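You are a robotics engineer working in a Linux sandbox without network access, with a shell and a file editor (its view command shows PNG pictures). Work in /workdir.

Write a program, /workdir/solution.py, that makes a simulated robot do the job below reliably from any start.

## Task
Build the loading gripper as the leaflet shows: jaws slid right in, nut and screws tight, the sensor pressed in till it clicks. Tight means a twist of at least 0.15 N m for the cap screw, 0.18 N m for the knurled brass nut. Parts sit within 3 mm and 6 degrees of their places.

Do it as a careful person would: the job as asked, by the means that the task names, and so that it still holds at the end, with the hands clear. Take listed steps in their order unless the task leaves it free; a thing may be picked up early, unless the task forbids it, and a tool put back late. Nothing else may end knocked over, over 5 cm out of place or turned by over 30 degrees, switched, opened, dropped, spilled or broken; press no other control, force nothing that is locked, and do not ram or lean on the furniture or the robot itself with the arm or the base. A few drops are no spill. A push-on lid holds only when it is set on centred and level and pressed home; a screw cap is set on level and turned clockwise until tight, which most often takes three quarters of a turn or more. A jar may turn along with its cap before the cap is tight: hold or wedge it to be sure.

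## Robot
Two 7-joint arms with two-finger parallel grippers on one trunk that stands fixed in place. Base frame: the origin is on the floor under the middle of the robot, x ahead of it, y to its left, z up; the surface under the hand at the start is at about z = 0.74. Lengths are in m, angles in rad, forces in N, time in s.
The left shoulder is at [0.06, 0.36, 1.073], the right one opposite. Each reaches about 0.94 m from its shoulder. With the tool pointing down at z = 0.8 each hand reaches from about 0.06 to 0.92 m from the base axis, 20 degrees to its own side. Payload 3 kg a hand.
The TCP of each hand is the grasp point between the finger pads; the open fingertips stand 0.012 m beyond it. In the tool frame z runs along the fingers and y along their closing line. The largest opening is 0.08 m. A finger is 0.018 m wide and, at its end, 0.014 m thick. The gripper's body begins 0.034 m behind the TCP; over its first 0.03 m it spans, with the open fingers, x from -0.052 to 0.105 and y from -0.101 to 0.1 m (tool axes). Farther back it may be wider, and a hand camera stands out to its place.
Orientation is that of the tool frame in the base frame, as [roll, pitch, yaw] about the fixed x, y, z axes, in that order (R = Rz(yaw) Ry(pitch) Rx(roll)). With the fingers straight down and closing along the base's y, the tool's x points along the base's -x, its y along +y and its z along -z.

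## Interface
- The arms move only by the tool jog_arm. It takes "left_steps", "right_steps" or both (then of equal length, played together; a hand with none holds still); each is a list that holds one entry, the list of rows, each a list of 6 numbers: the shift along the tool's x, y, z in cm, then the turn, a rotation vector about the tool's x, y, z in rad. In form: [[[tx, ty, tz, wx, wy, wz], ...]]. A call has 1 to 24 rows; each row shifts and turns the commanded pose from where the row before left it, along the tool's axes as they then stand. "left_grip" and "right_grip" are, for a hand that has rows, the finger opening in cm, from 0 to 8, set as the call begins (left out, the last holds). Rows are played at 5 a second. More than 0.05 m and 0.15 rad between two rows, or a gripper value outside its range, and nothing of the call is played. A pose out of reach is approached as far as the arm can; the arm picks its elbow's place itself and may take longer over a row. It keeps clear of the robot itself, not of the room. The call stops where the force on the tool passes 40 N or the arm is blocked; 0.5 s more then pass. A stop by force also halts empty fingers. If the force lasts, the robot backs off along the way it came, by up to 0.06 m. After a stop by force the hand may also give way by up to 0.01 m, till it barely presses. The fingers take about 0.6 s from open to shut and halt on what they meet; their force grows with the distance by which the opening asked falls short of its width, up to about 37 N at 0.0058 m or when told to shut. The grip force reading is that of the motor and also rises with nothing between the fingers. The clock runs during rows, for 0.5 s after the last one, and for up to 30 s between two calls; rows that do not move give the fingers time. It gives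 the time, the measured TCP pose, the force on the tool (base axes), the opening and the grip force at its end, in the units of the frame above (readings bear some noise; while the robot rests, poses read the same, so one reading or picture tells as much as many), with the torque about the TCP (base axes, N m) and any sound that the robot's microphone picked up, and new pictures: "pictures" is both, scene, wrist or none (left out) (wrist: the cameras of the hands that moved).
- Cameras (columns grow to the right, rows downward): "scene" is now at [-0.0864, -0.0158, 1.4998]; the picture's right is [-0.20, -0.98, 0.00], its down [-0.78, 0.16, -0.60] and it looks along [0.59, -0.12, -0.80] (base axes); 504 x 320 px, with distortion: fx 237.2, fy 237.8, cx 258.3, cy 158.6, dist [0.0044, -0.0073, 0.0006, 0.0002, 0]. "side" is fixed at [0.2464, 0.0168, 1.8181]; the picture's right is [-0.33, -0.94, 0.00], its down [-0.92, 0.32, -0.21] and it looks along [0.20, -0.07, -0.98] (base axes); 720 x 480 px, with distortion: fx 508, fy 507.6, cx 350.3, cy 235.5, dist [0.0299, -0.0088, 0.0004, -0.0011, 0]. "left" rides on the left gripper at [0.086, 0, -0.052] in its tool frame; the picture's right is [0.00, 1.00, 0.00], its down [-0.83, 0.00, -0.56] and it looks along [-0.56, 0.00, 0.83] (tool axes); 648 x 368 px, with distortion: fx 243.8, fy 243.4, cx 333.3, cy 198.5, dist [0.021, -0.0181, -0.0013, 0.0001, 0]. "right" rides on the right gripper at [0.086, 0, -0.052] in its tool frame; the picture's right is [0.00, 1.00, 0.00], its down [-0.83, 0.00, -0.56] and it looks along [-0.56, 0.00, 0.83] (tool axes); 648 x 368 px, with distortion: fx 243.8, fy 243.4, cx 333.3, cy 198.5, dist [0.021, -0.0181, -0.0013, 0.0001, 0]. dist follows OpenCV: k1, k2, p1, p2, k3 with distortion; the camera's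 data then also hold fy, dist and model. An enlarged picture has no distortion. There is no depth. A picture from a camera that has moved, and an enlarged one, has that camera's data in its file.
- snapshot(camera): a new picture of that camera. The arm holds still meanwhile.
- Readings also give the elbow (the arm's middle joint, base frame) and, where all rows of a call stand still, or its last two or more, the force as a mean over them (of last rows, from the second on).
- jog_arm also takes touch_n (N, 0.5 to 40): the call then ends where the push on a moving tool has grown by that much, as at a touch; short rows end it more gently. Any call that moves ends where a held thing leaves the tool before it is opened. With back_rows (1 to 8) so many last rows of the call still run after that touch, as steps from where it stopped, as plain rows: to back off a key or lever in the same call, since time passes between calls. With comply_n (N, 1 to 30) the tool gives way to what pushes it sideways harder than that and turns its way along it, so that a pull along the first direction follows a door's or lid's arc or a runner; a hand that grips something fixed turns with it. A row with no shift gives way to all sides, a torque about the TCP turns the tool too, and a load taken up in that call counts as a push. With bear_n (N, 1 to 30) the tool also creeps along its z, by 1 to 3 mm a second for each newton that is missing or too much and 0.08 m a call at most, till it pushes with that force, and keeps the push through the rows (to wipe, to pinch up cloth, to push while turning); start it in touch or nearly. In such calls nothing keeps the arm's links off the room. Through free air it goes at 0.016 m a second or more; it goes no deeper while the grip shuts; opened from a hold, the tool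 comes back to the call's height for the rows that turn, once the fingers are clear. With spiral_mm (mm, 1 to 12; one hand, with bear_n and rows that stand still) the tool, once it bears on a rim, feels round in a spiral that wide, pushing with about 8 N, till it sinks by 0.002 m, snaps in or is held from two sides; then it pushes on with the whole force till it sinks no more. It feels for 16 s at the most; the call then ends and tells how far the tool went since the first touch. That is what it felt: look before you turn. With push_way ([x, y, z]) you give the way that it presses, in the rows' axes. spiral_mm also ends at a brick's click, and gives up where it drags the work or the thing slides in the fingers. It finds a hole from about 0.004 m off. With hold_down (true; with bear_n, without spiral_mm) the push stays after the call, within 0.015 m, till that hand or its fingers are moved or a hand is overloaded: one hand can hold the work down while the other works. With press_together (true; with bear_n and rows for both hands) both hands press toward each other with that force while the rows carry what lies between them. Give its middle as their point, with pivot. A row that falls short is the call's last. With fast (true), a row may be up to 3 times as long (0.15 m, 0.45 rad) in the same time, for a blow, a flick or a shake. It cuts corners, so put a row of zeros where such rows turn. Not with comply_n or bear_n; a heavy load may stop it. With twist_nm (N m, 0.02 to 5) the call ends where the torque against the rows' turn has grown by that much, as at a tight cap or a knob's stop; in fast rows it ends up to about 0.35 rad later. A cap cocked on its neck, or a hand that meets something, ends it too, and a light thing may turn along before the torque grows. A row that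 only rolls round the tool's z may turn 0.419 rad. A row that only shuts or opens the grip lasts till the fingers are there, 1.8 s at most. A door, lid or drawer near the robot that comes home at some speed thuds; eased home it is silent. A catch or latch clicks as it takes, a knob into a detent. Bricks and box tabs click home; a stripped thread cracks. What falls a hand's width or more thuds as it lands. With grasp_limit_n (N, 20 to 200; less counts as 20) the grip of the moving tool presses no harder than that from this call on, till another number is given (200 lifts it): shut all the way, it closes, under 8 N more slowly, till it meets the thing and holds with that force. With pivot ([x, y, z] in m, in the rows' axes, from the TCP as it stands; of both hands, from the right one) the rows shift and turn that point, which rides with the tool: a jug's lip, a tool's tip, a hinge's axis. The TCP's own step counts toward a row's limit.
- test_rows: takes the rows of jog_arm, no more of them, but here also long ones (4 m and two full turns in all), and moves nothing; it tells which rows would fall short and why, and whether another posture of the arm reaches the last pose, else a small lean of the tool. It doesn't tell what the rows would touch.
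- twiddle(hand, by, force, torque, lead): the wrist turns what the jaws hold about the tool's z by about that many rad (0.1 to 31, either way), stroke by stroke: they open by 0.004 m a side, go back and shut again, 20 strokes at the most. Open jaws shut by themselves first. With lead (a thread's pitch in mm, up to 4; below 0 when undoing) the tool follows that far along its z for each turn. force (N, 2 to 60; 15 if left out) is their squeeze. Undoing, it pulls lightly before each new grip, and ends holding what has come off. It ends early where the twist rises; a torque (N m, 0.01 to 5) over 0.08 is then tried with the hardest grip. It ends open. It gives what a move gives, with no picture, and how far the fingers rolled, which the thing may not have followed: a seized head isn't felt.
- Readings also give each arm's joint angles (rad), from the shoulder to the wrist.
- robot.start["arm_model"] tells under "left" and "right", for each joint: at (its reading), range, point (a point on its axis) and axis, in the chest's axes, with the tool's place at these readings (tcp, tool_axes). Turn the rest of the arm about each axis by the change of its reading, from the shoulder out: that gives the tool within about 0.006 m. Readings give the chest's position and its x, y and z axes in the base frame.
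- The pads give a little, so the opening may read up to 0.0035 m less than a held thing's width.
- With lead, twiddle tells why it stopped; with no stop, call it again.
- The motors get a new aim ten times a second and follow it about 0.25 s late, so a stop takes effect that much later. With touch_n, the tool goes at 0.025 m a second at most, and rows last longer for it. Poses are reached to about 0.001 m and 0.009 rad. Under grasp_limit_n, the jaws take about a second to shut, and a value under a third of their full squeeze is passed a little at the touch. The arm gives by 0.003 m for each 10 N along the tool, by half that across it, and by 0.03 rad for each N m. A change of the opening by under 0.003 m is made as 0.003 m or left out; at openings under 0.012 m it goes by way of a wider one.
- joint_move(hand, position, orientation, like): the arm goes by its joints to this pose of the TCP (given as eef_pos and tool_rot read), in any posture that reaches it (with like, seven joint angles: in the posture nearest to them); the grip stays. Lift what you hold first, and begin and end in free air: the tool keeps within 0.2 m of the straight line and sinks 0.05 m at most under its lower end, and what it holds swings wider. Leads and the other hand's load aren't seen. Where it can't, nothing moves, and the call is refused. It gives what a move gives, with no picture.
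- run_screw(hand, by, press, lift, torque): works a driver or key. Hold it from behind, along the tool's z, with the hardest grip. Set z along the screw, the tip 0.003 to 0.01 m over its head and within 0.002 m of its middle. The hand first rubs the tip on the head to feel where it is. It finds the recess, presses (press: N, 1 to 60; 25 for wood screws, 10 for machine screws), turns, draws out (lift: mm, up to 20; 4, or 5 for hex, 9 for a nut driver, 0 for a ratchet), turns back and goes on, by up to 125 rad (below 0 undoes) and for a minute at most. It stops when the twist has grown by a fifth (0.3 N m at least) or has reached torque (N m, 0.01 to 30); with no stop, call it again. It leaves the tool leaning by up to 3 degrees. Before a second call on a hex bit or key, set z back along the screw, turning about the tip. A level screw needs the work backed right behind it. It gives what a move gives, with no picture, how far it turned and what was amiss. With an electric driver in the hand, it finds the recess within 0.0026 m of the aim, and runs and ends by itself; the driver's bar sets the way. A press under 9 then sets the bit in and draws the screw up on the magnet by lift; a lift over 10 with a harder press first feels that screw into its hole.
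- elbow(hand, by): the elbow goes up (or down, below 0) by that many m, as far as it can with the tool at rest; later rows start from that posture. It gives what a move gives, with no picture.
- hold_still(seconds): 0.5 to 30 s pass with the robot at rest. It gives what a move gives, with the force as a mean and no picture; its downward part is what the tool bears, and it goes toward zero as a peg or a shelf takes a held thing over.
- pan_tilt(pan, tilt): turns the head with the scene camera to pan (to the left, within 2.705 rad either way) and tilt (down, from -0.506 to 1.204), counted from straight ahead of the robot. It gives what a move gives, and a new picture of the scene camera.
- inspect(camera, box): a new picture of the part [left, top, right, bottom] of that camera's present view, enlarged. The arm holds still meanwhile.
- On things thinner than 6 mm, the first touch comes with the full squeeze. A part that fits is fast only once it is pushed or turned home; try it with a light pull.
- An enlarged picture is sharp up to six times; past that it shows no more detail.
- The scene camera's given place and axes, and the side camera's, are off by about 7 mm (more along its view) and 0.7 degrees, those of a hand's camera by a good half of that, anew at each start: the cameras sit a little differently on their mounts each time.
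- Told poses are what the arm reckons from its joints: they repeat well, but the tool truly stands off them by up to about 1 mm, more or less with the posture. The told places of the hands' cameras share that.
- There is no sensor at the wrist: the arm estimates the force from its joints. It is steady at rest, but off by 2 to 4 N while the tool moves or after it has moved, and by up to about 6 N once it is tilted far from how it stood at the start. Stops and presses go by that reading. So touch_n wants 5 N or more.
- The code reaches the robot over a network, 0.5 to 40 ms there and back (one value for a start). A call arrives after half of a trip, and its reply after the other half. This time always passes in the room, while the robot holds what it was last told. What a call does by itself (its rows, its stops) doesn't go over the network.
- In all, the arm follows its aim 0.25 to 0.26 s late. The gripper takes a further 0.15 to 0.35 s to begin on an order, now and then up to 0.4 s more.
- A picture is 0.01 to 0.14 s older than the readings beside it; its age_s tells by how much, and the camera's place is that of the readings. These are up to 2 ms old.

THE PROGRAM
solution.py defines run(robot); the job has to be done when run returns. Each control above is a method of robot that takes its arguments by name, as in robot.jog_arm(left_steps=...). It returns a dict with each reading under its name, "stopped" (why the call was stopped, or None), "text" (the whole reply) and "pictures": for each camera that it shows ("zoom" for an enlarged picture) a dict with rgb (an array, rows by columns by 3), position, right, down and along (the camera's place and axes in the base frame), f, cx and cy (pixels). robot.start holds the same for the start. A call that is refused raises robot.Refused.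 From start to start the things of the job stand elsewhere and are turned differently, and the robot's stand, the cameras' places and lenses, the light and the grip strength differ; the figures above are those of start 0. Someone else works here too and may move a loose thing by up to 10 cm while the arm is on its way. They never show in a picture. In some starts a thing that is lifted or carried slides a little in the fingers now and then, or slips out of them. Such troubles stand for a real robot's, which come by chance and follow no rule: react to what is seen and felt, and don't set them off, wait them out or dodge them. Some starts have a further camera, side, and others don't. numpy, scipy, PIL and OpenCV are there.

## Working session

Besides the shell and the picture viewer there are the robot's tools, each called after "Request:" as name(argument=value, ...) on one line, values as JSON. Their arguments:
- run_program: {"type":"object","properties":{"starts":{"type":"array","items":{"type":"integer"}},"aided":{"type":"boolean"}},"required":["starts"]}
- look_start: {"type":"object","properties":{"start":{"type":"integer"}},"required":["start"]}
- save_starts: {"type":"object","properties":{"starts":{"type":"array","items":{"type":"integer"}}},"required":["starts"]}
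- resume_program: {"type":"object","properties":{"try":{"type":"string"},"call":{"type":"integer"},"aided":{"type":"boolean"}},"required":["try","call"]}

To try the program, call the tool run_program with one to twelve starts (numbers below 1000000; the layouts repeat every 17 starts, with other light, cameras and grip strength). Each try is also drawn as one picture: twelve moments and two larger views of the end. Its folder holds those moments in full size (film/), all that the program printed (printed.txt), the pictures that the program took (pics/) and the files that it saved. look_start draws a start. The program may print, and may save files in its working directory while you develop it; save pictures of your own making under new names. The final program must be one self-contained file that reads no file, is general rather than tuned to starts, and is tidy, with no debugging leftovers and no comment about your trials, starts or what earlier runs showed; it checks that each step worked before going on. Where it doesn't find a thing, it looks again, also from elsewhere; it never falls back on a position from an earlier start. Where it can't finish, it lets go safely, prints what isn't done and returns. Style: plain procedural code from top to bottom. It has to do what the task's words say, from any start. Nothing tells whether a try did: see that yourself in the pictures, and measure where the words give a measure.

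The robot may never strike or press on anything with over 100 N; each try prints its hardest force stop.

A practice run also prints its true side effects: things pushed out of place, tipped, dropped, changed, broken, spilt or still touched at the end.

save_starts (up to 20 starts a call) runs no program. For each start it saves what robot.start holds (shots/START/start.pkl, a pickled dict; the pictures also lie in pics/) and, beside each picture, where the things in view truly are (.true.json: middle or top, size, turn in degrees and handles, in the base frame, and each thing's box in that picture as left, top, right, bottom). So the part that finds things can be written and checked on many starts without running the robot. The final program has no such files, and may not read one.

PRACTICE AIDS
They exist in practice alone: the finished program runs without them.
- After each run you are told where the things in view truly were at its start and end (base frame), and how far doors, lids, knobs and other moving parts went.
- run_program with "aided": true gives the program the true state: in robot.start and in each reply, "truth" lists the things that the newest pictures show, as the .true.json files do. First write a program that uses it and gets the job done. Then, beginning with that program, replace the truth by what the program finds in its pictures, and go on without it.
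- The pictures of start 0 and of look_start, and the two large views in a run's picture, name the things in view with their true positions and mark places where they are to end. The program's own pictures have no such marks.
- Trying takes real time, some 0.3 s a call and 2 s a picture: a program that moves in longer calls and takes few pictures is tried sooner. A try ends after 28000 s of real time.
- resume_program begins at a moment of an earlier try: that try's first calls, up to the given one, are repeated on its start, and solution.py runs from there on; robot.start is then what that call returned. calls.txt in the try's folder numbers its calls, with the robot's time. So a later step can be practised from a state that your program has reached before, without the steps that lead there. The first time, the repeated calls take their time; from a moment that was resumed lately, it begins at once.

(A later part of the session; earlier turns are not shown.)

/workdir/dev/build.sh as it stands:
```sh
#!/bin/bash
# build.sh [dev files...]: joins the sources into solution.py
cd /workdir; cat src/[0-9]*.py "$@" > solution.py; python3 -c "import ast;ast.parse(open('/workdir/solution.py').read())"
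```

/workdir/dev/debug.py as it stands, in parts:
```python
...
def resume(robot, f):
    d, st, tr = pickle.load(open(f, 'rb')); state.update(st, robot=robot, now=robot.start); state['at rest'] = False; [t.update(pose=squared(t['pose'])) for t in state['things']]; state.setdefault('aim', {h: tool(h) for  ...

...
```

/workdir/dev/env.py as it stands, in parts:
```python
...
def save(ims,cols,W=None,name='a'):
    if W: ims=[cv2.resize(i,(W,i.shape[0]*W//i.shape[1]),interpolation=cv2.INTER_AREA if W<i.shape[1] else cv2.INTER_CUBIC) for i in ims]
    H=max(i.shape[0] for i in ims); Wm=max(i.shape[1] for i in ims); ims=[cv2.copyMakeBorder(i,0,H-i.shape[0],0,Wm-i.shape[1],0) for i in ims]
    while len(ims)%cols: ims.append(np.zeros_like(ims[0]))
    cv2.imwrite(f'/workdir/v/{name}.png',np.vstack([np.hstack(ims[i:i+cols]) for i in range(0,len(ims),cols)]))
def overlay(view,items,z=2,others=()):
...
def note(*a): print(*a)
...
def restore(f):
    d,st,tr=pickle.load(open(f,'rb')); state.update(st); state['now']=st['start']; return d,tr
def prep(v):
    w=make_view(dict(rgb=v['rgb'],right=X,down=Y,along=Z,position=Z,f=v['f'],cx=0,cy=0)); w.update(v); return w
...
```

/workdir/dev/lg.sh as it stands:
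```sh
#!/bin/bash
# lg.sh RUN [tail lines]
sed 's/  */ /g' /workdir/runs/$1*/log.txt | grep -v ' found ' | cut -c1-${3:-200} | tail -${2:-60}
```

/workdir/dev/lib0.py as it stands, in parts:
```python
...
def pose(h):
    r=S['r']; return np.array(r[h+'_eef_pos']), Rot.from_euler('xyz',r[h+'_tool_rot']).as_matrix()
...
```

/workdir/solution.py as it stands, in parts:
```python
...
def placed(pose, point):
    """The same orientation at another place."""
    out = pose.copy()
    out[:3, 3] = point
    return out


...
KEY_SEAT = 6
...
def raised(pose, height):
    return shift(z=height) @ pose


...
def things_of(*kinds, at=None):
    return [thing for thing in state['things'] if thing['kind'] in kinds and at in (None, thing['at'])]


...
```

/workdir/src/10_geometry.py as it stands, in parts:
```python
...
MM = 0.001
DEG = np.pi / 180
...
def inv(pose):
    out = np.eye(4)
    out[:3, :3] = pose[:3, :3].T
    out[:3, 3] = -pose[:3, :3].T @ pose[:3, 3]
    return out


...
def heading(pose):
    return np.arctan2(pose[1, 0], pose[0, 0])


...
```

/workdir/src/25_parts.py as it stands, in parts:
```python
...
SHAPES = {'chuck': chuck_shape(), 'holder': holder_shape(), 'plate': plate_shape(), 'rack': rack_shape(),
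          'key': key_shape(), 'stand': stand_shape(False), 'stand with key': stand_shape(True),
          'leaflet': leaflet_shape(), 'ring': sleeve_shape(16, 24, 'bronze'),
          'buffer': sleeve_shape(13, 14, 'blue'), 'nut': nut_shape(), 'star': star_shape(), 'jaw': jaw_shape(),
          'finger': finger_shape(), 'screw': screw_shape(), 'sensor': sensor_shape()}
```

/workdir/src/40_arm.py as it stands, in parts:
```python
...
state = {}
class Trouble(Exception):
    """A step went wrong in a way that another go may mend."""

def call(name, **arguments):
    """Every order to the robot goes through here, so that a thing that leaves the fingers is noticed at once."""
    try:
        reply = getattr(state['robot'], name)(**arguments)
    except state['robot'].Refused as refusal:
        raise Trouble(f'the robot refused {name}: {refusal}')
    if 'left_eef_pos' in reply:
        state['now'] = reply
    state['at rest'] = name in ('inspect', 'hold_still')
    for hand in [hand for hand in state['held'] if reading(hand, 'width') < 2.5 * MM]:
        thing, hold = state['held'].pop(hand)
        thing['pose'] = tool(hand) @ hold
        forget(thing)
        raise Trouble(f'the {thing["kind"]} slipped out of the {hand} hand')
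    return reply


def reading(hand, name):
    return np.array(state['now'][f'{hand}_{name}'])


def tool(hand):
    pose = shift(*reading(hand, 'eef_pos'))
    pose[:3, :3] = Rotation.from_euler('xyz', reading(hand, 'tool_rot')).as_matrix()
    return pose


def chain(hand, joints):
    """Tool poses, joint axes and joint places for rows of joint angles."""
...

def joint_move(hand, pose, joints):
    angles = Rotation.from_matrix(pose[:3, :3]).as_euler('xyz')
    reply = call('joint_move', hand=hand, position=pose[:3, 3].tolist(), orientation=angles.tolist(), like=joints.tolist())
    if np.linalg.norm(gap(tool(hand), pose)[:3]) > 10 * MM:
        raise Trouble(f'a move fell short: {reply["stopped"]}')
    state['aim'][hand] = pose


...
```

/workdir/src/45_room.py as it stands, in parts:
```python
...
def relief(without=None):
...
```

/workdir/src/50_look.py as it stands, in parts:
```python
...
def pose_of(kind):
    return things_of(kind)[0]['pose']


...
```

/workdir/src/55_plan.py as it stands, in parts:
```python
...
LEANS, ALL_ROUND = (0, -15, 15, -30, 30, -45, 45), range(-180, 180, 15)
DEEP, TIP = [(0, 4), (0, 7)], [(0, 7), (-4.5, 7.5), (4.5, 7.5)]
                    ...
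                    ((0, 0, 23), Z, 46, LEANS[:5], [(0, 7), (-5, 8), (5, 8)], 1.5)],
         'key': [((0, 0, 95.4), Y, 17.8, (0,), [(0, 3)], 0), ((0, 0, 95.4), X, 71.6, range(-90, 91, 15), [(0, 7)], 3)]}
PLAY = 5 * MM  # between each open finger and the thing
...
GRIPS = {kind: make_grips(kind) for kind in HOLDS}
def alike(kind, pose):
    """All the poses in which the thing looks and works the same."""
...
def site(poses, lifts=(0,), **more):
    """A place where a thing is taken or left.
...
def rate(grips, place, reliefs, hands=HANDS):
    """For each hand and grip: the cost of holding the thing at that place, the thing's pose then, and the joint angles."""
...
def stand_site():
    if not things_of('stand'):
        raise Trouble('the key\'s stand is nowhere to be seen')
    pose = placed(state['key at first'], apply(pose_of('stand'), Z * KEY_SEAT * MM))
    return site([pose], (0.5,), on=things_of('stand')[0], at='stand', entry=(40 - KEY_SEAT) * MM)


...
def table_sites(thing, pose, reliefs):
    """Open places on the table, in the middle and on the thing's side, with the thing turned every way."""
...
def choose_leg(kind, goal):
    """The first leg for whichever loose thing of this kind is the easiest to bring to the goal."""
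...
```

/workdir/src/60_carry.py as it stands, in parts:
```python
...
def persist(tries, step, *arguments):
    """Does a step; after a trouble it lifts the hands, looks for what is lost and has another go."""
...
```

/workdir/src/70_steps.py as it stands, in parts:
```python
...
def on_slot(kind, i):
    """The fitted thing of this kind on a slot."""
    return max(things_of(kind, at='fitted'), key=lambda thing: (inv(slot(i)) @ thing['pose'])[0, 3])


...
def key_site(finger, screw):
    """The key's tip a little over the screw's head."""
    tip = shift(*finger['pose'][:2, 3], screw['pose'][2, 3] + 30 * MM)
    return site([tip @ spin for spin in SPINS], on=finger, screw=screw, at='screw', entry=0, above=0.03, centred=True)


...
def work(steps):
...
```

View /workdir/start0/pics/000_scene.png

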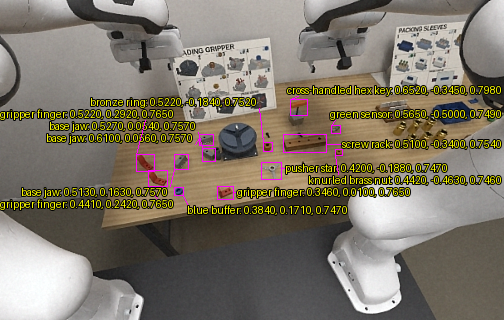

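```bash
cd /workdir; cat > dev/t6.py <<'E'
exec(open('/workdir/dev/env.py').read())
d,tr=restore('/workdir/runs/023_start0/c8.pkl')
print(state.keys())
for t in state['things']: print(t['kind'],t['at'],t['pose'][:3,3],round(heading(t['pose'])/DEG), [k for k in t if k not in('kind','at','pose')], (inv(pose_of('chuck'))@t['pose'])[:3,3]/MM)
print(state['held'])
E
python3 dev/t6.py
```

```text
dict_keys(['start', 'table', 'things', 'mount', 'held', 'wood', 'calls', 'aim', 'at rest', 'now'])
chuck fixed [ 0.56  -0.071  0.797] 60 ['score', 'patch'] [0. 0. 0.]
leaflet fixed [ 0.736 -0.073  0.74 ] 3 ['patch'] [  86.59  -152.688  -56.294]
holder fixed [0.509 0.017 0.741] 120 ['patch'] [ 50.669  87.96  -55.182]
plate fixed [0.509 0.017 0.741] 120 ['patch'] [ 50.669  87.96  -55.182]
rack table [ 0.509 -0.34   0.74 ] -90 ['score', 'patch'] [-257.92   -90.699  -56.923]
finger fitted [ 0.585 -0.029  0.824] 60 ['score', 'patch'] [48.226 -0.334 27.444]
finger fitted [ 0.512 -0.071  0.825] 180 ['score', 'patch'] [-23.637  41.628  28.215]
finger fitted [ 0.584 -0.113  0.824] -60 ['score', 'patch'] [-24.465 -41.522  27.775]
key table [ 0.652 -0.343  0.74 ] 97 ['score', 'patch'] [-189.658 -215.726  -56.642]
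star fitted [ 0.56  -0.071  0.837] 120 ['score', 'patch'] [ 0.318  0.076 39.998]
nut fitted [ 0.56  -0.071  0.848] 60 ['score', 'patch'] [ 0. -0. 51.]
ring fitted [ 0.56  -0.071  0.797] 165 ['score', 'patch'] [-0.18  -0.486  0.405]
buffer fitted [ 0.56  -0.071  0.821] 60 ['score', 'patch'] [ 0.326  0.24  24.477]
jaw fitted [ 0.581 -0.035  0.797] 60 ['score', 'patch'] [41.838 -0.518  0.728]
jaw fitted [ 0.518 -0.071  0.798] 180 ['score', 'patch'] [-20.618  36.343   1.235]
jaw fitted [ 0.581 -0.108  0.797] -60 ['score', 'patch'] [-21.507 -36.346   0.767]
sensor table [ 0.554 -0.479  0.752] 121 ['score', 'patch'] [-356.17  -198.763  -45.265]
screw table [ 0.55  -0.344  0.744] 28 ['score', 'patch'] [-241.554 -128.123  -53.149]
screw fitted [ 0.585 -0.029  0.823] -120 ['score', 'patch'] [48.466 -0.31  26.772]
screw table [ 0.575 -0.205  0.744] 15 ['score', 'patch'] [-108.8    -79.976  -53.012]
{}
```

```bash
cd /workdir; cat > dev/e8.py <<'E'


def run(robot):
    resume(robot,'/workdir/runs/023_start0/c8.pkl'); state['calls']=313; state['lost']=[]
    for t in state['things']:
        t.pop('patch',None)
        z={'finger':27,'star':38,'nut':51,'ring':0,'buffer':24,'jaw':0,'screw':26.5}
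        if t['at']=='fitted': t['pose']=placed(t['pose'],[*t['pose'][:2,3],pose_of('chuck')[2,3]+z[t['kind']]*MM])
    k=things_of('key')[0]; k['kind']='stand'; state['key at first']=raised(k['pose'],KEY_SEAT*MM)
    state['things'].append({'kind':'key','pose':state['key at first'],'at':'stand'})
    state['skip']=1
    try:
        work(STEPS[7:])
        persist(3, leave)
    except Trouble as trouble:
        print(f'The hands could not be cleared away: {trouble}.')
E
dev/build.sh dev/debug.py dev/e8.py; python3 -m pyflakes solution.py 2>/dev/null | head; python3 -c "
import time;t=time.time()
exec(open('solution.py').read().replace(\"open('log.txt', 'w')\",\"open('/dev/null','w')\")); print(time.time()-t)"
```

```text
1.3567979335784912
```

Request:
resume_program(try="023_start0", call=313)

```text
start 0: the program ran to its end; ended at 780 s after 158 calls; force stops 0; side effects: none; picture: runs/032_start0/film.png
truly, at the start (base frame, m): base jaw middle [0.61, 0.056, 0.757], turned 103.0 degrees; gripper finger middle [0.346, 0.01, 0.765], turned -73.0 degrees; base jaw middle [0.527, 0.054, 0.757], turned 45.0 degrees; gripper finger middle [0.441, 0.242, 0.765], turned -120.0 degrees; base jaw middle [0.513, 0.163, 0.757], turned -36.0 degrees; gripper finger middle [0.522, 0.292, 0.765], turned -138.0 degrees; bronze ring middle [0.522, -0.184, 0.752], turned 47.0 degrees; blue buffer middle [0.384, 0.171, 0.747], turned -87.0 degrees; pusher star middle [0.42, -0.188, 0.747], turned -148.0 degrees; cap screw middle [0.588, -0.203, 0.745], turned 140.0 degrees; cap screw middle [0.414, -0.303, 0.745], turned 37.0 degrees; cap screw middle [0.562, -0.339, 0.745], turned 153.0 degrees; knurled brass nut middle [0.442, -0.463, 0.746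], turned 117.0 degrees; green sensor middle [0.565, -0.5, 0.749], turned 10.0 degrees; cross-handled hex key middle [0.652, -0.345, 0.798], turned -83.0 degrees; screw rack middle [0.51, -0.34, 0.754], turned -90.0 degrees
truly, at the end (base frame, m): base jaw middle [0.582, -0.034, 0.813], turned 60.0 degrees; gripper finger middle [0.582, -0.108, 0.848], turned -61.0 degrees; base jaw middle [0.518, -0.07, 0.813], turned 180.0 degrees; gripper finger middle [0.583, -0.032, 0.848], turned 60.0 degrees; base jaw middle [0.58, -0.106, 0.813], turned -60.0 degrees; gripper finger middle [0.516, -0.069, 0.848], turned 180.0 degrees; bronze ring middle [0.56, -0.07, 0.808], turned 176.0 degrees; blue buffer middle [0.56, -0.07, 0.827], turned -43.0 degrees; pusher star middle [0.555, -0.079, 0.84], turned 150.0 degrees; cap screw middle [0.583, -0.111, 0.835], turned -90.0 degrees; cap screw middle [0.585, -0.028, 0.835], turned 75.0 degrees; cap screw middle [0.512, -0.07, 0.835], turned 179.0 degrees; knurled brass nut middle [0.56, -0.07, 0.853], turned -99.0 degrees; green sensor middle [0.565, -0.5, 0.749], turned 10.0 degrees; screw rack middle [0.51, -0.34, 0.754], turned -90.0 degrees; plated sleeve middle [0.425, -0.76, 0.769], turned -16.0 degrees
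Trouble: the robot refused joint_move: it found no way there; nothing moved.
Trouble: the robot refused joint_move: it found no way there; nothing moved.
Trouble: the robot refused joint_move: it found no way there; nothing moved.
Trouble: the key slipped out of the right hand.
Trouble: no hand can take a key to its place.
Trouble: no hand can take a key to its place.
Trouble: no hand can take a key to its place.
Trouble: no hand can take a key to its place.
Trouble: no hand can take a key to its place.
Trouble: no hand can take a key to its place.
Trouble: no hand can take a key to its place.
Stopped at the screws: 8 goes have failed. Not done: the screws, the sensor, the last check.
```

```bash
cd /workdir; dev/lg.sh 032 150 330 | grep -v 'arrive 0'; grep found runs/032*/log.txt
```

```text
[521 c313] plan screw right to table 7.24 [ 0.561 -0.339 0.746] tilts [2, 2] grip [ 8.923 0. 22.175]
[558 c318] sight screw [ 0.761 -1.008 -0.424 -15.703 -2.035 2.625] 0.76
[561 c321] sight screw [-0.014 0.259 0.44 24.271 -1.083 -4.104] 0.94
[563 c323] creep [-0.756 0.265 0.377 -0.214 -5.151 5.463] [ 0.8 0.6 -0.1] 
[564 c324] creep [-0.449 0.54 0.367 -0.214 -5.151 5.463] [ 0.9 0.5 -0.1] 
[565 c325] grip 11.7 37.4 [0.3 0.5 0.2]
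[569 c328] held [ 1.186 -0.226 -1.232 0.365 19.916 -2.776] 0.92 0.92 11.7
[571 c332] held [-0.056 -0.007 0.028 -0.031 -2.24 0.224] 0.93 0.93 11.7
[574 c334] creep [-0.611 0.331 0.26 -0.986 2.724 0.952] [-0.2 0.8 0.9] 
[579 c337] plan screw left to fitted 3.04 [ 0.43 -0.211 0.746] tilts [21, 60] grip [-7.794 0. 25.5 ]
[590 c342] sight screw [-0.422 1.074 -0.252 19.953 1.486 3.323] 0.74
[594 c345] sight screw [ -0.25 -0.454 0.236 -20.296 1.594 -3.416] 0.81
[596 c347] creep [-0.005 -0.426 0.312 -3.153 0.017 -1.171] [ 0.8 -1. -0.3] 
[597 c348] creep [ 0.16 -0.253 0.159 -3.85 0.02 0.704] [ 0.4 -0.5 0.6] 
[598 c349] grip 11.7 36.9 [ 0.4 -0.6 0. ]
[602 c352] held [ 0.099 -0.173 -0.03 -1.437 -20.416 2.489] 0.85 0.85 11.7
[608 c356] body [ 0.199 0.393 -1.088 0. -0. -0.152] 0.92
[608 c357] base finger [-0.583 -0.334 0.346 -2.038 -0.885 -2.03 ] 0.78
[608 c358] held [-0.078 -0.051 0.036 -0.701 -9.413 1.211] 0.87 0.87 11.7
[612 c360] creep [-0.088 -0.06 -0.183 -0.645 -4.637 0.512] [2.6 1.1 1.8] 
[613 c361] creep [ 0.108 0.181 0.256 -0.645 -4.637 0.512] [2. 1.4 1.6] 
[618 c366] body [-0.148 -0.005 0.053 -0. -0. -1.683] 0.94
[618 c367] fitted screw [ 0.988 -0.192 -0.975 0.001 -12.161 -0. ] 0.91
[618 c367] CHECKPOINT screw1
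[618 c367] plan screw right to table 8.71 [ 0.587 -0.202 0.746] tilts [1, 15] grip [ 5.65 9.08 13.74]
[658 c373] sight screw [ 0.792 -0.035 0.362 1.785 -3.75 -0.286] 0.74
[661 c376] sight screw [ 0.527 -0.085 0.325 -4.195 -6.327 0.75 ] 0.8
[664 c378] creep [ 0.018 0.332 -0.081 -1.879 2.405 -1.939] [1.1 0.4 0.2] 
[665 c379] creep [-0.029 0.016 -0.17 -1.879 2.405 -1.939] [1.1 0.9 0.6] 
[666 c380] grip 24.7 37.1 [1.3 0.8 0.7]
[670 c383] held [ 0.072 -0.066 -0.343 15.674 -1.724 2.916] 0.78 0.78 24.7
[674 c387] held [-0.412 0.001 0.307 11.323 -4.553 22.755] 0.76 0.77 24.7
[678 c389] creep [ 0.127 -0.173 0.504 -0.344 3.103 -0.942] [-0.1 0.2 -0.4] 
[682 c392] plan screw right to fitted 2.97 [ 0.43 -0.211 0.746] tilts [21, 60] grip [-7.794 0. 25.5 ]
[687 c396] sight screw [ -0.735 0.206 -1.154 -39.681 -34.238 -8.786] 0.74
[690 c399] sight screw [-0.988 0.314 0.03 11.96 12.571 2.952] 0.83
[692 c401] creep [ 0.023 -0.578 -0.077 2.206 0.81 3.765] [-0.8 0.5 0. ] 
[694 c402] creep [ 0.131 -0.932 0.174 2.206 0.81 3.765] [-0.1 0.6 -0.1] 
[695 c403] grip 11.7 37.2 [-0.2 0.5 -0.2]
[698 c406] held [ -0.617 -0.221 -0.762 1.409 -11.943 -2.44 ] 0.5 0.82 11.7
[698 c407] held [-0.003 -0.006 0.015 -0.206 1.467 0.356] 0.83 0.83 11.7
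[698 c407] onward screw right to fitted 2.21
[698 c408] held [ 0.024 0.005 -0.011 0.287 2.4 -0.474] 0.83 0.83 11.7
[698 c408] onward screw right to fitted 2.22
[698 c409] held [-0.014 -0.009 0.008 -0.255 -1.098 0.427] 0.82 0.82 11.7
[698 c409] onward screw right to table 0.45
[704 c413] held [-0.021 -0.031 -0.052 -1.621 -3.912 2.73 ] 0.86 0.86 11.7
[707 c415] creep [ 0.084 -0.136 -0.144 0.734 0.183 2.557] [-1.6 0.4 -0.4] 
[711 c418] plan screw right to fitted 2.92 [ 0.43 -0.211 0.746] tilts [21, 60] grip [ 7.794 0. 25.5 ]
[715 c422] sight screw [ 0.424 0.346 -0.511 -23.984 -2.09 3.999] 0.74
[718 c425] sight screw [ 0.845 -0.147 0.159 19.334 -1.601 -3.265] 0.82
[720 c427] creep [-0.061 0.114 0.32 -4.521 1.413 2.52 ] [0.5 1.2 0. ] 
[722 c428] creep [ 0.102 0.014 0.381 -2.521 1.41 2.521] [0.3 0.5 1.1] 
[723 c429] grip 11.7 37.0 [0.2 0.6 0.1]
[726 c432] held [ 0.002 -0.201 -0.575 -2.335 -20.744 4.045] 0.83 0.83 11.7
[732 c436] body [ 1.208 0.248 -0.047 -0. -0. 1.572] 0.94
[732 c437] base finger [-1.576 0.078 0.339 2.208 -2.005 5.719] 0.86
[732 c438] held [ 0.054 -0.019 -0.023 -0.644 3.472 1.032] 0.87 0.87 11.7
[737 c440] creep [-0.028 -0.138 -0.149 1.329 1.353 2.841] [-0.7 0.6 -2.3] 
[738 c441] creep [ 0.051 -0.024 0.299 2.473 1.343 2.325] [-0.4 -0.2 -2.3] 
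[743 c446] body [-0.054 0.012 0.062 -0. -0. 3.146] 0.96
[743 c447] fitted screw [-0.511 0.037 -0.809 2.309 5.276 0. ] 0.89
[743 c447] CHECKPOINT screw2
[743 c447] plan key right to screw 0.15 [ 0.652 -0.343 0.799] tilts [0, 0] grip [ 0. 0. 98.4]
[751 c452] sight key [-2.14 0.098 -1.441 -0.636 1.14 1.37 ] 0.86
[754 c455] sight key [-0.792 -0.044 0.308 -0.563 5.872 1.566] 0.92
[756 c457] creep [ 0.125 -0.228 -0.023 -4.665 -0.012 1.059] [ 1. 0.8 -0.4] 
[757 c458] creep [ 0.109 -0.13 -0.423 -4.665 -0.012 1.059] [ 1.1 0.9 -0.7] 
[758 c459] grip 17.7 37.1 [ 1.1 0.9 -0.6]
[761 c462] held [ 0.409 -0.315 -0.388 -4.616 2.442 4.821] 0.91 0.91 17.7
[762 c463] DROP joint_move [ 623.1 -113.6 994.2] 145 lean 0.2 F [-2. 6.3 1.6] T [-0.65 -0.14 -0.04] w 0.0 29.0 ['heard: thud, thud', 'stopped (right hand): the held thing left the tool; the commanded pose is now the measured one']
[762 c463] TROUBLE the key slipped out of the right hand
[765 c466] TROUBLE no hand can take a key to its place
[765 c466] TROUBLE no hand can take a key to its place
[765 c466] TROUBLE no hand can take a key to its place
[765 c466] TROUBLE no hand can take a key to its place
[765 c466] TROUBLE no hand can take a key to its place
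[765 c466] TROUBLE no hand can take a key to its place
[765 c466] TROUBLE no hand can take a key to its place
[698 c406] TROUBLE the robot refused joint_move: it found no way there; nothing moved
[698 c407] TROUBLE the robot refused joint_move: it found no way there; nothing moved
[698 c408] TROUBLE the robot refused joint_move: it found no way there; nothing moved
[765 c466] found key [ 0.648 -0.141  0.746] -52 0.67
```

View /workdir/runs/032_start0/film.png

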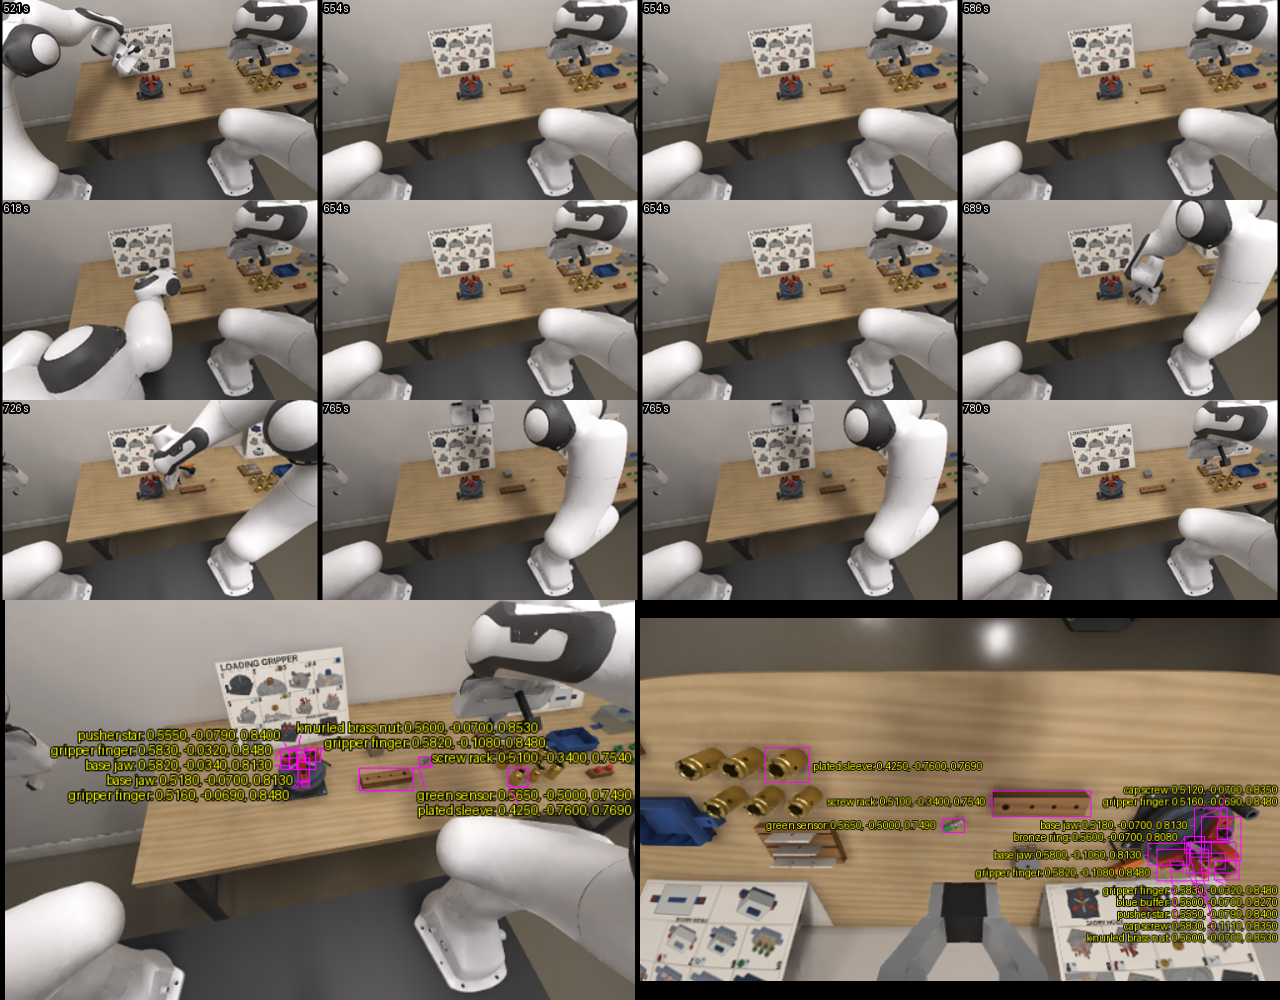

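```bash
cd /workdir; ls runs/032_start0/*.pkl | tail -8; cat > dev/t6.py <<'E'
exec(open('/workdir/dev/env.py').read())
d,tr=restore('/workdir/runs/032_start0/look466.pkl')
v=prep(d[0]); k=things_of('key')[0]
print(k['pose'])
save([overlay(v,[(SHAPES['key'],k['pose'])],2)],1,1200)
E
python3 dev/t6.py
```

```text
runs/032_start0/s0437.pkl
runs/032_start0/s0438.pkl
runs/032_start0/s0447.pkl
runs/032_start0/s0452.pkl
runs/032_start0/s0455.pkl
runs/032_start0/s0462.pkl
runs/032_start0/screw1.pkl
runs/032_start0/screw2.pkl
[[ 0.62   0.047  0.783  0.607]
 [-0.784  0.038  0.619 -0.174]
 [-0.    -0.998  0.06   0.743]
 [ 0.     0.     0.     1.   ]]
```

View /workdir/v/a.png

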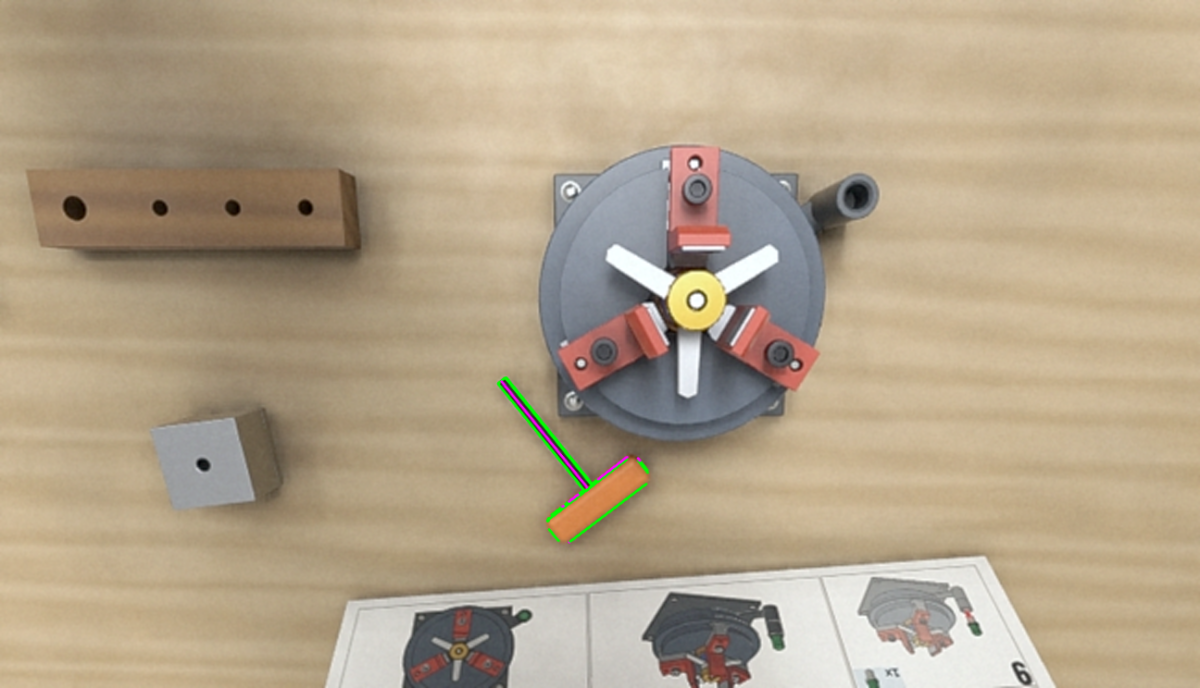

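```bash
cd /workdir; sed -n '400,412p;444,450p' runs/032_start0/calls.txt; tail -12 runs/032_start0/calls.txt; grep -n "c40[5-9]\|c41[0-3]" runs/032_start0/log.txt | cut -c1-100
```

```text
400 691.3 s jog_arm
401 692.4 s jog_arm
402 693.7 s jog_arm
403 694.8 s jog_arm
404 697.5 s jog_arm
405 698.5 s hold_still
406 698.6 s inspect
407 699.1 s inspect
408 699.4 s inspect
409 699.7 s inspect
410 702.7 s joint_move
411 703.7 s hold_still
412 703.7 s inspect
444 741.7 s jog_arm
445 742.7 s hold_still
446 742.7 s inspect
447 742.8 s inspect
448 744.2 s joint_move
449 750.0 s joint_move
450 751.0 s hold_still
457 755.7 s jog_arm
458 756.8 s jog_arm
459 757.8 s jog_arm
460 759.7 s jog_arm
461 760.7 s hold_still
462 760.7 s inspect
463 762.4 s joint_move
464 764.2 s joint_move
465 765.2 s hold_still
466 765.2 s inspect
467 777.3 s joint_move
468 780.3 s joint_move
51:[698 c406]   held [ -0.617  -0.221  -0.762   1.409 -11.943  -2.44 ] 0.5 0.82 11.7
52:[698 c406] TROUBLE the robot refused joint_move: it found no way there; nothing moved
53:[698 c407]   held [-0.003 -0.006  0.015 -0.206  1.467  0.356] 0.83 0.83 11.7
54:[698 c407] onward screw right to fitted 2.21
55:[698 c407] TROUBLE the robot refused joint_move: it found no way there; nothing moved
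56:[698 c408]   held [ 0.024  0.005 -0.011  0.287  2.4   -0.474] 0.83 0.83 11.7
57:[698 c408] onward screw right to fitted 2.22
58:[698 c408] TROUBLE the robot refused joint_move: it found no way there; nothing moved
59:[698 c409]   held [-0.014 -0.009  0.008 -0.255 -1.098  0.427] 0.82 0.82 11.7
60:[698 c409] onward screw right to table 0.45
61:[704 c413]   held [-0.021 -0.031 -0.052 -1.621 -3.912  2.73 ] 0.86 0.86 11.7
```

```bash
cd /workdir; python3 - <<'E'
import re
def sub(f,a,b):
    s=open(f).read(); assert s.count(a)==1,(f,a,s.count(a)); open(f,'w').write(s.replace(a,b))
sub('src/40_arm.py','''def call(name, **arguments):''','''class Refusal(Trouble):
    """The robot did not take an order, and nothing has moved."""


def call(name, **arguments):''')
sub('src/40_arm.py',"raise Trouble(f'the robot refused","raise Refusal(f'the robot refused")
sub('src/40_arm.py','''def joint_move(hand, pose, joints):
    angles = Rotation.from_matrix(pose[:3, :3]).as_euler('xyz')
    reply = call('joint_move', hand=hand, position=pose[:3, 3].tolist(), orientation=angles.tolist(), like=joints.tolist())
''','''def joint_move(hand, pose, joints, splits=2):
    """Goes to the pose by the joints; a way that the robot finds too wide is taken in halves."""
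    angles = Rotation.from_matrix(pose[:3, :3]).as_euler('xyz')
    try:
        reply = call('joint_move', hand=hand, position=pose[:3, 3].tolist(), orientation=angles.tolist(), like=joints.tolist())
    except Refusal:
        note('REFUSED', reading(hand, 'joint angles'), joints, tool(hand)[:3, 3], pose[:3, 3])
        if not splits:
            raise
        halfway = (reading(hand, 'joint angles') + joints) / 2
        joint_move(hand, chain(hand, halfway[None])[0][0], halfway, splits - 1)
        return joint_move(hand, pose, joints, splits - 1)
''')
sub('src/55_plan.py','''         'key': [((0, 0, 95.4), Y, 17.8, (0,), [(0, 3)], 0), ((0, 0, 95.4), X, 71.6, range(-90, 91, 15), [(0, 7)], 3)]}''',
'''         'key': [((0, 0, 95.4), Y, 17.8, (0,), [(0, 3)], 0), ((0, 0, 95.4), X, 71.6, range(-90, 91, 15), [(0, 5.5), (0, 8)], 3),
                 ((0, 0, 66), X, 5.9, ALL_ROUND, TIP + [(-5, 9), (5, 9)], 4), ((16, 0, 95.4), Z, 19.6, ALL_ROUND, [(0, 5.5)], 2),
                 ((-16, 0, 95.4), Z, 19.6, ALL_ROUND, [(0, 5.5)], 2)]}''')
E
cat > dev/t6.py <<'E'
exec(open('/workdir/dev/env.py').read())
d,tr=restore('/workdir/runs/032_start0/look466.pkl')
print({k:len(g['cost']) for k,g in GRIPS.items()})
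import cProfile,pstats
t=time.time()
pr=cProfile.Profile(); pr.enable()
leg=choose_leg('key',key_site(on_slot('finger',0),on_slot('screw',0)))
pr.disable(); pstats.Stats(pr).sort_stats('tottime').print_stats(8)
print(time.time()-t, leg['to'])
E
python3 dev/t6.py 2>&1 | tail -32
```

```text
{'ring': 64, 'buffer': 72, 'nut': 54, 'star': 106, 'jaw': 230, 'finger': 274, 'screw': 510, 'sensor': 232, 'key': 246}
Traceback (most recent call last):
  File "/workdir/dev/t6.py", line 7, in <module>
    leg=choose_leg('key',key_site(on_slot('finger',0),on_slot('screw',0)))
  File "/workdir/src/55_plan.py", line 198, in choose_leg
    raise Trouble(f'no hand can take a {kind} to its place')
Trouble: no hand can take a key to its place
```

```bash
cd /workdir; cat > dev/t6.py <<'E'
exec(open('/workdir/dev/env.py').read())
d,tr=restore('/workdir/runs/032_start0/look466.pkl')
k=things_of('key')[0]; R=relief(k); g=GRIPS['key']
def rep(name,r):
    ok=np.isfinite(r['cost']); print(name,ok.sum(1),{round(w*1000,1):int(ok[:,g['width']==w].sum()) for w in set(g['width'])}, r['cost'].min()); return r['cost']
a=rep('start',rate(g,site(alike('key',k['pose'])),R))
b=rep('stand',rate(g,stand_site(),R))
for s in table_sites(k,k['pose'],R):
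    c=rep('table',rate(g,s,R)); print('   ',(a+c).min(),(c+b).min())
E
python3 dev/t6.py 2>&1 | tail -32
```

```text
start [0 0] {np.float64(17.8): 0, np.float64(71.6): 0, np.float64(19.6): 0, np.float64(5.9): 0} inf
stand [ 0 30] {np.float64(17.8): 2, np.float64(71.6): 24, np.float64(19.6): 0, np.float64(5.9): 4} 0.13923955850725495
table [36 37] {np.float64(17.8): 0, np.float64(71.6): 19, np.float64(19.6): 8, np.float64(5.9): 46} 1.1438321951054924
    inf 5.721740396893024
table [40 49] {np.float64(17.8): 0, np.float64(71.6): 19, np.float64(19.6): 8, np.float64(5.9): 62} 1.2212176150818
    inf 5.736691363303686
table [49 45] {np.float64(17.8): 0, np.float64(71.6): 20, np.float64(19.6): 8, np.float64(5.9): 66} 1.226274133156835
    inf inf
table [35 38] {np.float64(17.8): 0, np.float64(71.6): 14, np.float64(19.6): 8, np.float64(5.9): 51} 1.1428518358178092
    inf 6.2734556294271915
table [27 31] {np.float64(17.8): 0, np.float64(71.6): 8, np.float64(19.6): 0, np.float64(5.9): 50} 1.679297503048759
    inf inf
table [44 40] {np.float64(17.8): 0, np.float64(71.6): 16, np.float64(19.6): 8, np.float64(5.9): 60} 1.217664445606526
    inf inf
table [47 49] {np.float64(17.8): 0, np.float64(71.6): 22, np.float64(19.6): 8, np.float64(5.9): 66} 1.1607229577357616
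    inf 7.327173758451728
table [47 41] {np.float64(17.8): 0, np.float64(71.6): 18, np.float64(19.6): 6, np.float64(5.9): 64} 1.286914810281648
    inf 6.840749749030162
table [49 26] {np.float64(17.8): 0, np.float64(71.6): 15, np.float64(19.6): 8, np.float64(5.9): 52} 1.2050827607034935
    inf inf
table [46 42] {np.float64(17.8): 0, np.float64(71.6): 19, np.float64(19.6): 8, np.float64(5.9): 61} 1.1596560936128957
    inf 8.340190274890244
table [43 41] {np.float64(17.8): 0, np.float64(71.6): 18, np.float64(19.6): 6, np.float64(5.9): 60} 1.2858116243524582
    inf 7.2857463433012395
table [43 35] {np.float64(17.8): 0, np.float64(71.6): 14, np.float64(19.6): 8, np.float64(5.9): 56} 1.60271908176707
    inf 7.707931866753876
```

```bash
cd /workdir; cat > dev/e8.py <<'E'


def run(robot):
    resume(robot,'/workdir/runs/032_start0/screw2.pkl'); state['calls']=447
    state['skip']=3
    try:
        work(STEPS[7:])
        persist(3, leave)
    except Trouble as trouble:
        print(f'The hands could not be cleared away: {trouble}.')
E
dev/build.sh dev/debug.py dev/e8.py
```

```text
(no output)
```

Request:
resume_program(try="032_start0", call=447)

```text
start 0: the program ran to its end; ended at 1471 s after 265 calls; force stops 0; side effects: none; picture: runs/033_start0/film.png
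truly, at the start (base frame, m): base jaw middle [0.61, 0.056, 0.757], turned 103.0 degrees; gripper finger middle [0.346, 0.01, 0.765], turned -73.0 degrees; base jaw middle [0.527, 0.054, 0.757], turned 45.0 degrees; gripper finger middle [0.441, 0.242, 0.765], turned -120.0 degrees; base jaw middle [0.513, 0.163, 0.757], turned -36.0 degrees; gripper finger middle [0.522, 0.292, 0.765], turned -138.0 degrees; bronze ring middle [0.522, -0.184, 0.752], turned 47.0 degrees; blue buffer middle [0.384, 0.171, 0.747], turned -87.0 degrees; pusher star middle [0.42, -0.188, 0.747], turned -148.0 degrees; cap screw middle [0.588, -0.203, 0.745], turned 140.0 degrees; cap screw middle [0.414, -0.303, 0.745], turned 37.0 degrees; cap screw middle [0.562, -0.339, 0.745], turned 153.0 degrees; knurled brass nut middle [0.442, -0.463, 0.746], turned 117.0 degrees; green sensor middle [0.565, -0.5, 0.749], turned 10.0 degrees; cross-handled hex key middle [0.652, -0.345, 0.798], turned -83.0 degrees; screw rack middle [0.51, -0.34, 0.754], turned -90.0 degrees
truly, at the end (base frame, m): base jaw middle [0.581, -0.033, 0.813], turned 59.0 degrees; gripper finger middle [0.581, -0.108, 0.848], turned -60.0 degrees; base jaw middle [0.506, -0.07, 0.813], turned 178.0 degrees; gripper finger middle [0.582, -0.031, 0.848], turned 59.0 degrees; base jaw middle [0.58, -0.106, 0.813], turned -60.0 degrees; gripper finger middle [0.504, -0.07, 0.848], turned 178.0 degrees; bronze ring middle [0.56, -0.07, 0.808], turned 176.0 degrees; blue buffer middle [0.56, -0.07, 0.827], turned -43.0 degrees; pusher star middle [0.555, -0.079, 0.84], turned 150.0 degrees; cap screw middle [0.418, -0.15, 0.745], turned -9.0 degrees; cap screw middle [0.584, -0.028, 0.828], turned -30.0 degrees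; cap screw middle [0.5, -0.07, 0.828], turned 77.0 degrees; knurled brass nut middle [0.56, -0.07, 0.853], turned -99.0 degrees; green sensor middle [0.565, -0.5, 0.749], turned 10.0 degrees; screw rack middle [0.51, -0.34, 0.754], turned -90.0 degrees; cross-handled hex key middle [0.652, -0.345, 0.798], turned -83.0 degrees
Trouble: the screw is not to be seen in its hole.
Trouble: the screw is not to be seen in its hole.
Trouble: the screw is not to be seen in its hole.
Trouble: the screw is not to be seen in its hole.
Trouble: the screw is not to be seen in its hole.
Trouble: the screw is not to be seen in its hole.
Trouble: the screw is not to be seen in its hole.
Trouble: the screw is not to be seen in its hole.
Trouble: the screw is not to be seen in its hole.
Trouble: the screw is not to be seen in its hole.
Trouble: the screw is not to be seen in its hole.
Stopped at the screws: 8 goes have failed. Not done: the screws, the sensor, the last check.
```

```bash
cd /workdir; dev/lg.sh 033 400 430 | grep -v 'arrive 0\|creep' | head -90
```

```text
[741 c447] plan key right to screw 0.15 [ 0.652 -0.343 0.799] tilts [0, 0] grip [ 0. 0. 98.4]
[749 c452] sight key [-2.515 0.052 -1.474 -0.625 1.255 -0.075] 0.86
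[752 c455] sight key [-0.572 0.075 0.128 -0.527 6.126 1.996] 0.92
[756 c459] grip 17.7 37.1 [1.4 1.6 0.2]
[759 c462] held [ 0.157 -0.315 -0.668 -5.594 6.415 -0.495] 0.91 0.91 17.7
[764 c466] body [-0.279 0.147 -0.353 0. 0. -0.297] 0.88
[764 c467] base finger [ 0.197 -0.415 0.372 -0.563 -4.557 7.856] 0.9
[764 c468] held [ 0.164 0.067 -0.139 1.564 3.312 -0.009] 0.91 0.91 17.7
[764 c469] screw [ 0.118 -0.273 -1.561 0.458 0.528 0. ] 0.87
[825 c471] run [583.8 -27.9 943. ] 126 lean 0.8 F [ 0.7 0.3 -0.3] T [-0.13 0.14 -0.06] w 0.0177 36.9 ['turned: 11.764']
[876 c473] run [583.9 -28.7 941. ] 127 lean 0.8 F [ 0.3 -0.1 -0.6] T [-0.02 0.03 -0.03] w 0.0177 37.5 ['turned: 12.636']
[924 c475] STOP run_screw the twist has grown
[924 c475] run [583.5 -27.2 933.1] -29 lean 0.9 F [ 0.8 -0.3 -0.1] T [-0.04 0.05 -0.08] w 0.0177 36.9 ['turned: 8.954', 'stopped: the twist has grown']
[927 c479] screw [-0.221 -0.274 -7.34 0.461 0.024 0. ] 0.91
[927 c479] CHECKPOINT tight0
[927 c480] held [ 0.497 -0.085 0.231 -0.668 -1.68 -4.6 ] 0.82 0.82 17.7
[927 c480] onward key right to screw 0.01
[935 c484] body [-0.221 0.253 0.446 0. -0. 4.281] 0.88
[935 c485] base finger [ 0.408 -0.233 -0.235 -0.485 -0.757 -1.801] 0.82
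[935 c486] held [0.071 0.051 0.019 1.107 0.541 0.018] 0.87 0.87 17.7
[935 c487] screw [-0.247 0.385 -1.382 -0.317 -0.647 0. ] 0.86
[996 c489] run [510.2 -72.4 948.7] 126 lean 1.6 F [-0.1 0.5 -1.3] T [-0.06 -0.03 -0.05] w 0.0177 37.4 ['turned: 7.226']
[1051 c491] run [506.1 -69. 942.3] 135 lean 2.9 F [ 0.2 0.1 -0.5] T [-0.09 0.04 -0.01] w 0.0177 36.7 ['turned: 7.924']
[1105 c493] run [502.3 -69.2 940.8] 131 lean 3.4 F [ 1. 0.6 -0.5] T [-0.17 0.1 -0.08] w 0.0177 36.3 ['turned: 8.273']
[1165 c495] run [501.2 -71.3 943.6] 132 lean 2.5 F [ 1.1 -0.1 -0.4] T [-0.04 0.16 -0.04] w 0.0177 37.4 ['turned: 6.318']
[1185 c497] STOP run_screw the twist has grown
[1185 c497] run [501.5 -68.9 932.8] -102 lean 2.3 F [-1.5 1. -0.4] T [-0.01 -0.07 0. ] w 0.0177 37.0 ['turned: 0.349', 'stopped: the twist has grown']
[1188 c501] screw [ 0.657 -0.171 -7.031 0.146 0.554 0. ] 0.3
[1188 c501] TROUBLE the screw is not to be seen in its hole
[1193 c505] held [ 0.886 0.059 -0.271 1.816 17.639 -1.711] 0.93 0.93 17.7
[1193 c505] onward key right to stand 0.11
[1198 c508] base stand [-2.124 -0.148 -1.656 -0.549 -1.406 1.368] 0.88
[1198 c509] held [-0.002 -0.113 -0.014 -0.8 -0.295 3.425] 0.92 0.92 17.7
[1209 c516] plan key right to screw 0.15 [ 0.652 -0.345 0.797] tilts [0, 0] grip [ 0. 0. 98.4]
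[1211 c520] sight key [-1.03 1.065 -0.167 -0.801 2.46 -2.443] 0.88
[1214 c523] sight key [-0.611 -0.252 0.544 -0.483 5.155 1.639] 0.92
[1218 c527] grip 17.7 36.8 [1.7 0.4 2.2]
[1221 c530] held [ 0.66 -0.348 -0.636 -3.486 1.475 3.269] 0.91 0.91 17.7
[1226 c534] body [ 0.334 0.12 -0.207 0. -0. 0.737] 0.87
[1226 c535] base finger [ 1.024 0.331 0.206 -0.704 -0.114 -7.965] 0.41
[1226 c536] held [-0.02 0.012 0.061 0.35 -0.605 -0.97 ] 0.89 0.89 17.7
[1226 c537] screw [ 0.041 0.071 -7.975 -0.086 0.046 -0. ] 0.17
[1226 c537] TROUBLE the screw is not to be seen in its hole
[1226 c538] held [-0.018 0. 0.016 -0.041 -0.288 -0.203] 0.88 0.88 17.7
[1226 c538] onward key right to screw 0.0
[1229 c541] body [ 0.005 -0.016 -0.029 0. -0. 0.048] 0.87
[1229 c542] base finger [ 6.491 0.158 0.047 -2.558 0.014 0.175] 0.44
[1229 c543] held [ 0.015 -0.001 -0.015 -0.009 0.295 -0.142] 0.89 0.89 17.7
[1229 c544] screw [ 0.123 0.349 -6.478 -0.177 0.09 -0. ] 0.41
[1297 c550] screw [-0.082 -0.032 -6.572 0.033 0.019 0. ] 0.35
[1297 c550] TROUBLE the screw is not to be seen in its hole
[1302 c554] held [ 0.013 0.07 -0.029 0.031 0.656 -3.086] 0.92 0.92 17.7
[1302 c554] onward key right to screw 0.01
[1306 c557] body [-0.227 -0.145 0.003 0. -0. -1.641] 0.9
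[1306 c558] base finger [ 3.467 0.614 -0.371 -0.63 0.1 6.613] 0.72
[1306 c559] held [ 0.084 -0.048 -0.025 -0.526 -0.479 0.187] 0.87 0.87 17.7
[1306 c560] screw [-0.148 0.021 -8.119 -0.067 -0.336 0. ] 0.91
[1332 c562] STOP run_screw the twist has grown
[1332 c562] run [501.6 -70.6 933.1] 133 lean 0.2 F [0.3 1.6 0.6] T [-0.17 0.01 0.08] w 0.0177 37.4 ['turned: 0.524', 'stopped: the twist has grown']
[1336 c566] screw [-0.141 0.137 -8.045 -0.263 -0.398 0. ] 0.88
[1336 c566] CHECKPOINT tight1
[1336 c567] held [ 0.138 -0.002 -0.141 4.499 0.913 -5.144] 0.8 0.8 17.7
[1336 c567] onward key right to screw 0.01
[1341 c571] body [-0.067 0.166 -0.142 0. 0. -0.003] 0.95
[1341 c572] base finger [ 1.261 0.012 -0.209 -0.103 -1.773 -3.414] 0.82
[1341 c573] held [-0.085 0.033 0.021 0.127 -0.479 -0.945] 0.93 0.93 17.7
[1341 c574] screw [ 0.01 0.263 -2.682 -0.245 -0.069 0. ] 0.25
[1341 c574] TROUBLE the screw is not to be seen in its hole
[1341 c575] held [-0.018 -0.005 0.02 0.002 0.007 -0.001] 0.93 0.93 17.7
[1341 c575] onward key right to screw 0.01
[1343 c578] body [-0.338 -0.075 0.318 0. 0. 1.612] 0.94
[1343 c579] base finger [-0.059 -0.077 -0.23 0.018 -1.898 -0.878] 0.82
[1343 c580] held [-0.039 -0.001 0.017 0.118 -0.05 -0.326] 0.92 0.92 17.7
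[1343 c581] screw [-0.029 0.19 -2.472 -0.179 -0.062 0. ] 0.22
[1343 c581] TROUBLE the screw is not to be seen in its hole
[1343 c582] held [ 0.013 0.003 -0.007 0.004 0.073 -0.04 ] 0.92 0.92 17.7
[1343 c582] onward key right to screw 0.01
[1346 c585] body [-0.014 0.021 -0.093 0. 0. -0.567] 0.95
[1346 c586] base finger [ 0.028 0.061 -0.157 -0.506 -2.3 0.343] 0.82
[1346 c587] held [-0.002 -0.001 -0.004 -0.054 -0.025 0.29 ] 0.92 0.92 17.7
[1346 c588] screw [ 0.032 0.085 -2.21 -0.127 0.049 0. ] 0.23
[1346 c588] TROUBLE the screw is not to be seen in its hole
[1346 c589] held [ 0.004 -0.005 -0.008 -0.059 -0.052 0.235] 0.92 0.92 17.7
[1346 c589] onward key right to stand 0.1
[1349 c592] base stand [-0.318 -0.108 -1.606 -0.427 -1.84 -0.048] 0.88
[1349 c593] held [-0.03 -0.056 0.031 -0.776 -1.189 2.586] 0.91 0.91 17.7
[1360 c600] plan key right to screw 0.15 [ 0.652 -0.346 0.797] tilts [0, 0] grip [ 0. 0. 98.4]
[1362 c604] sight key [ 4.556 -0.234 -0.878 -0.518 -0.116 -2.977] 0.93
[1365 c607] sight key [-0.476 0.11 0.498 -0.451 3.871 0.481] 0.79
[1370 c611] grip 17.7 36.6 [-0.5 -0.2 0.6]
```

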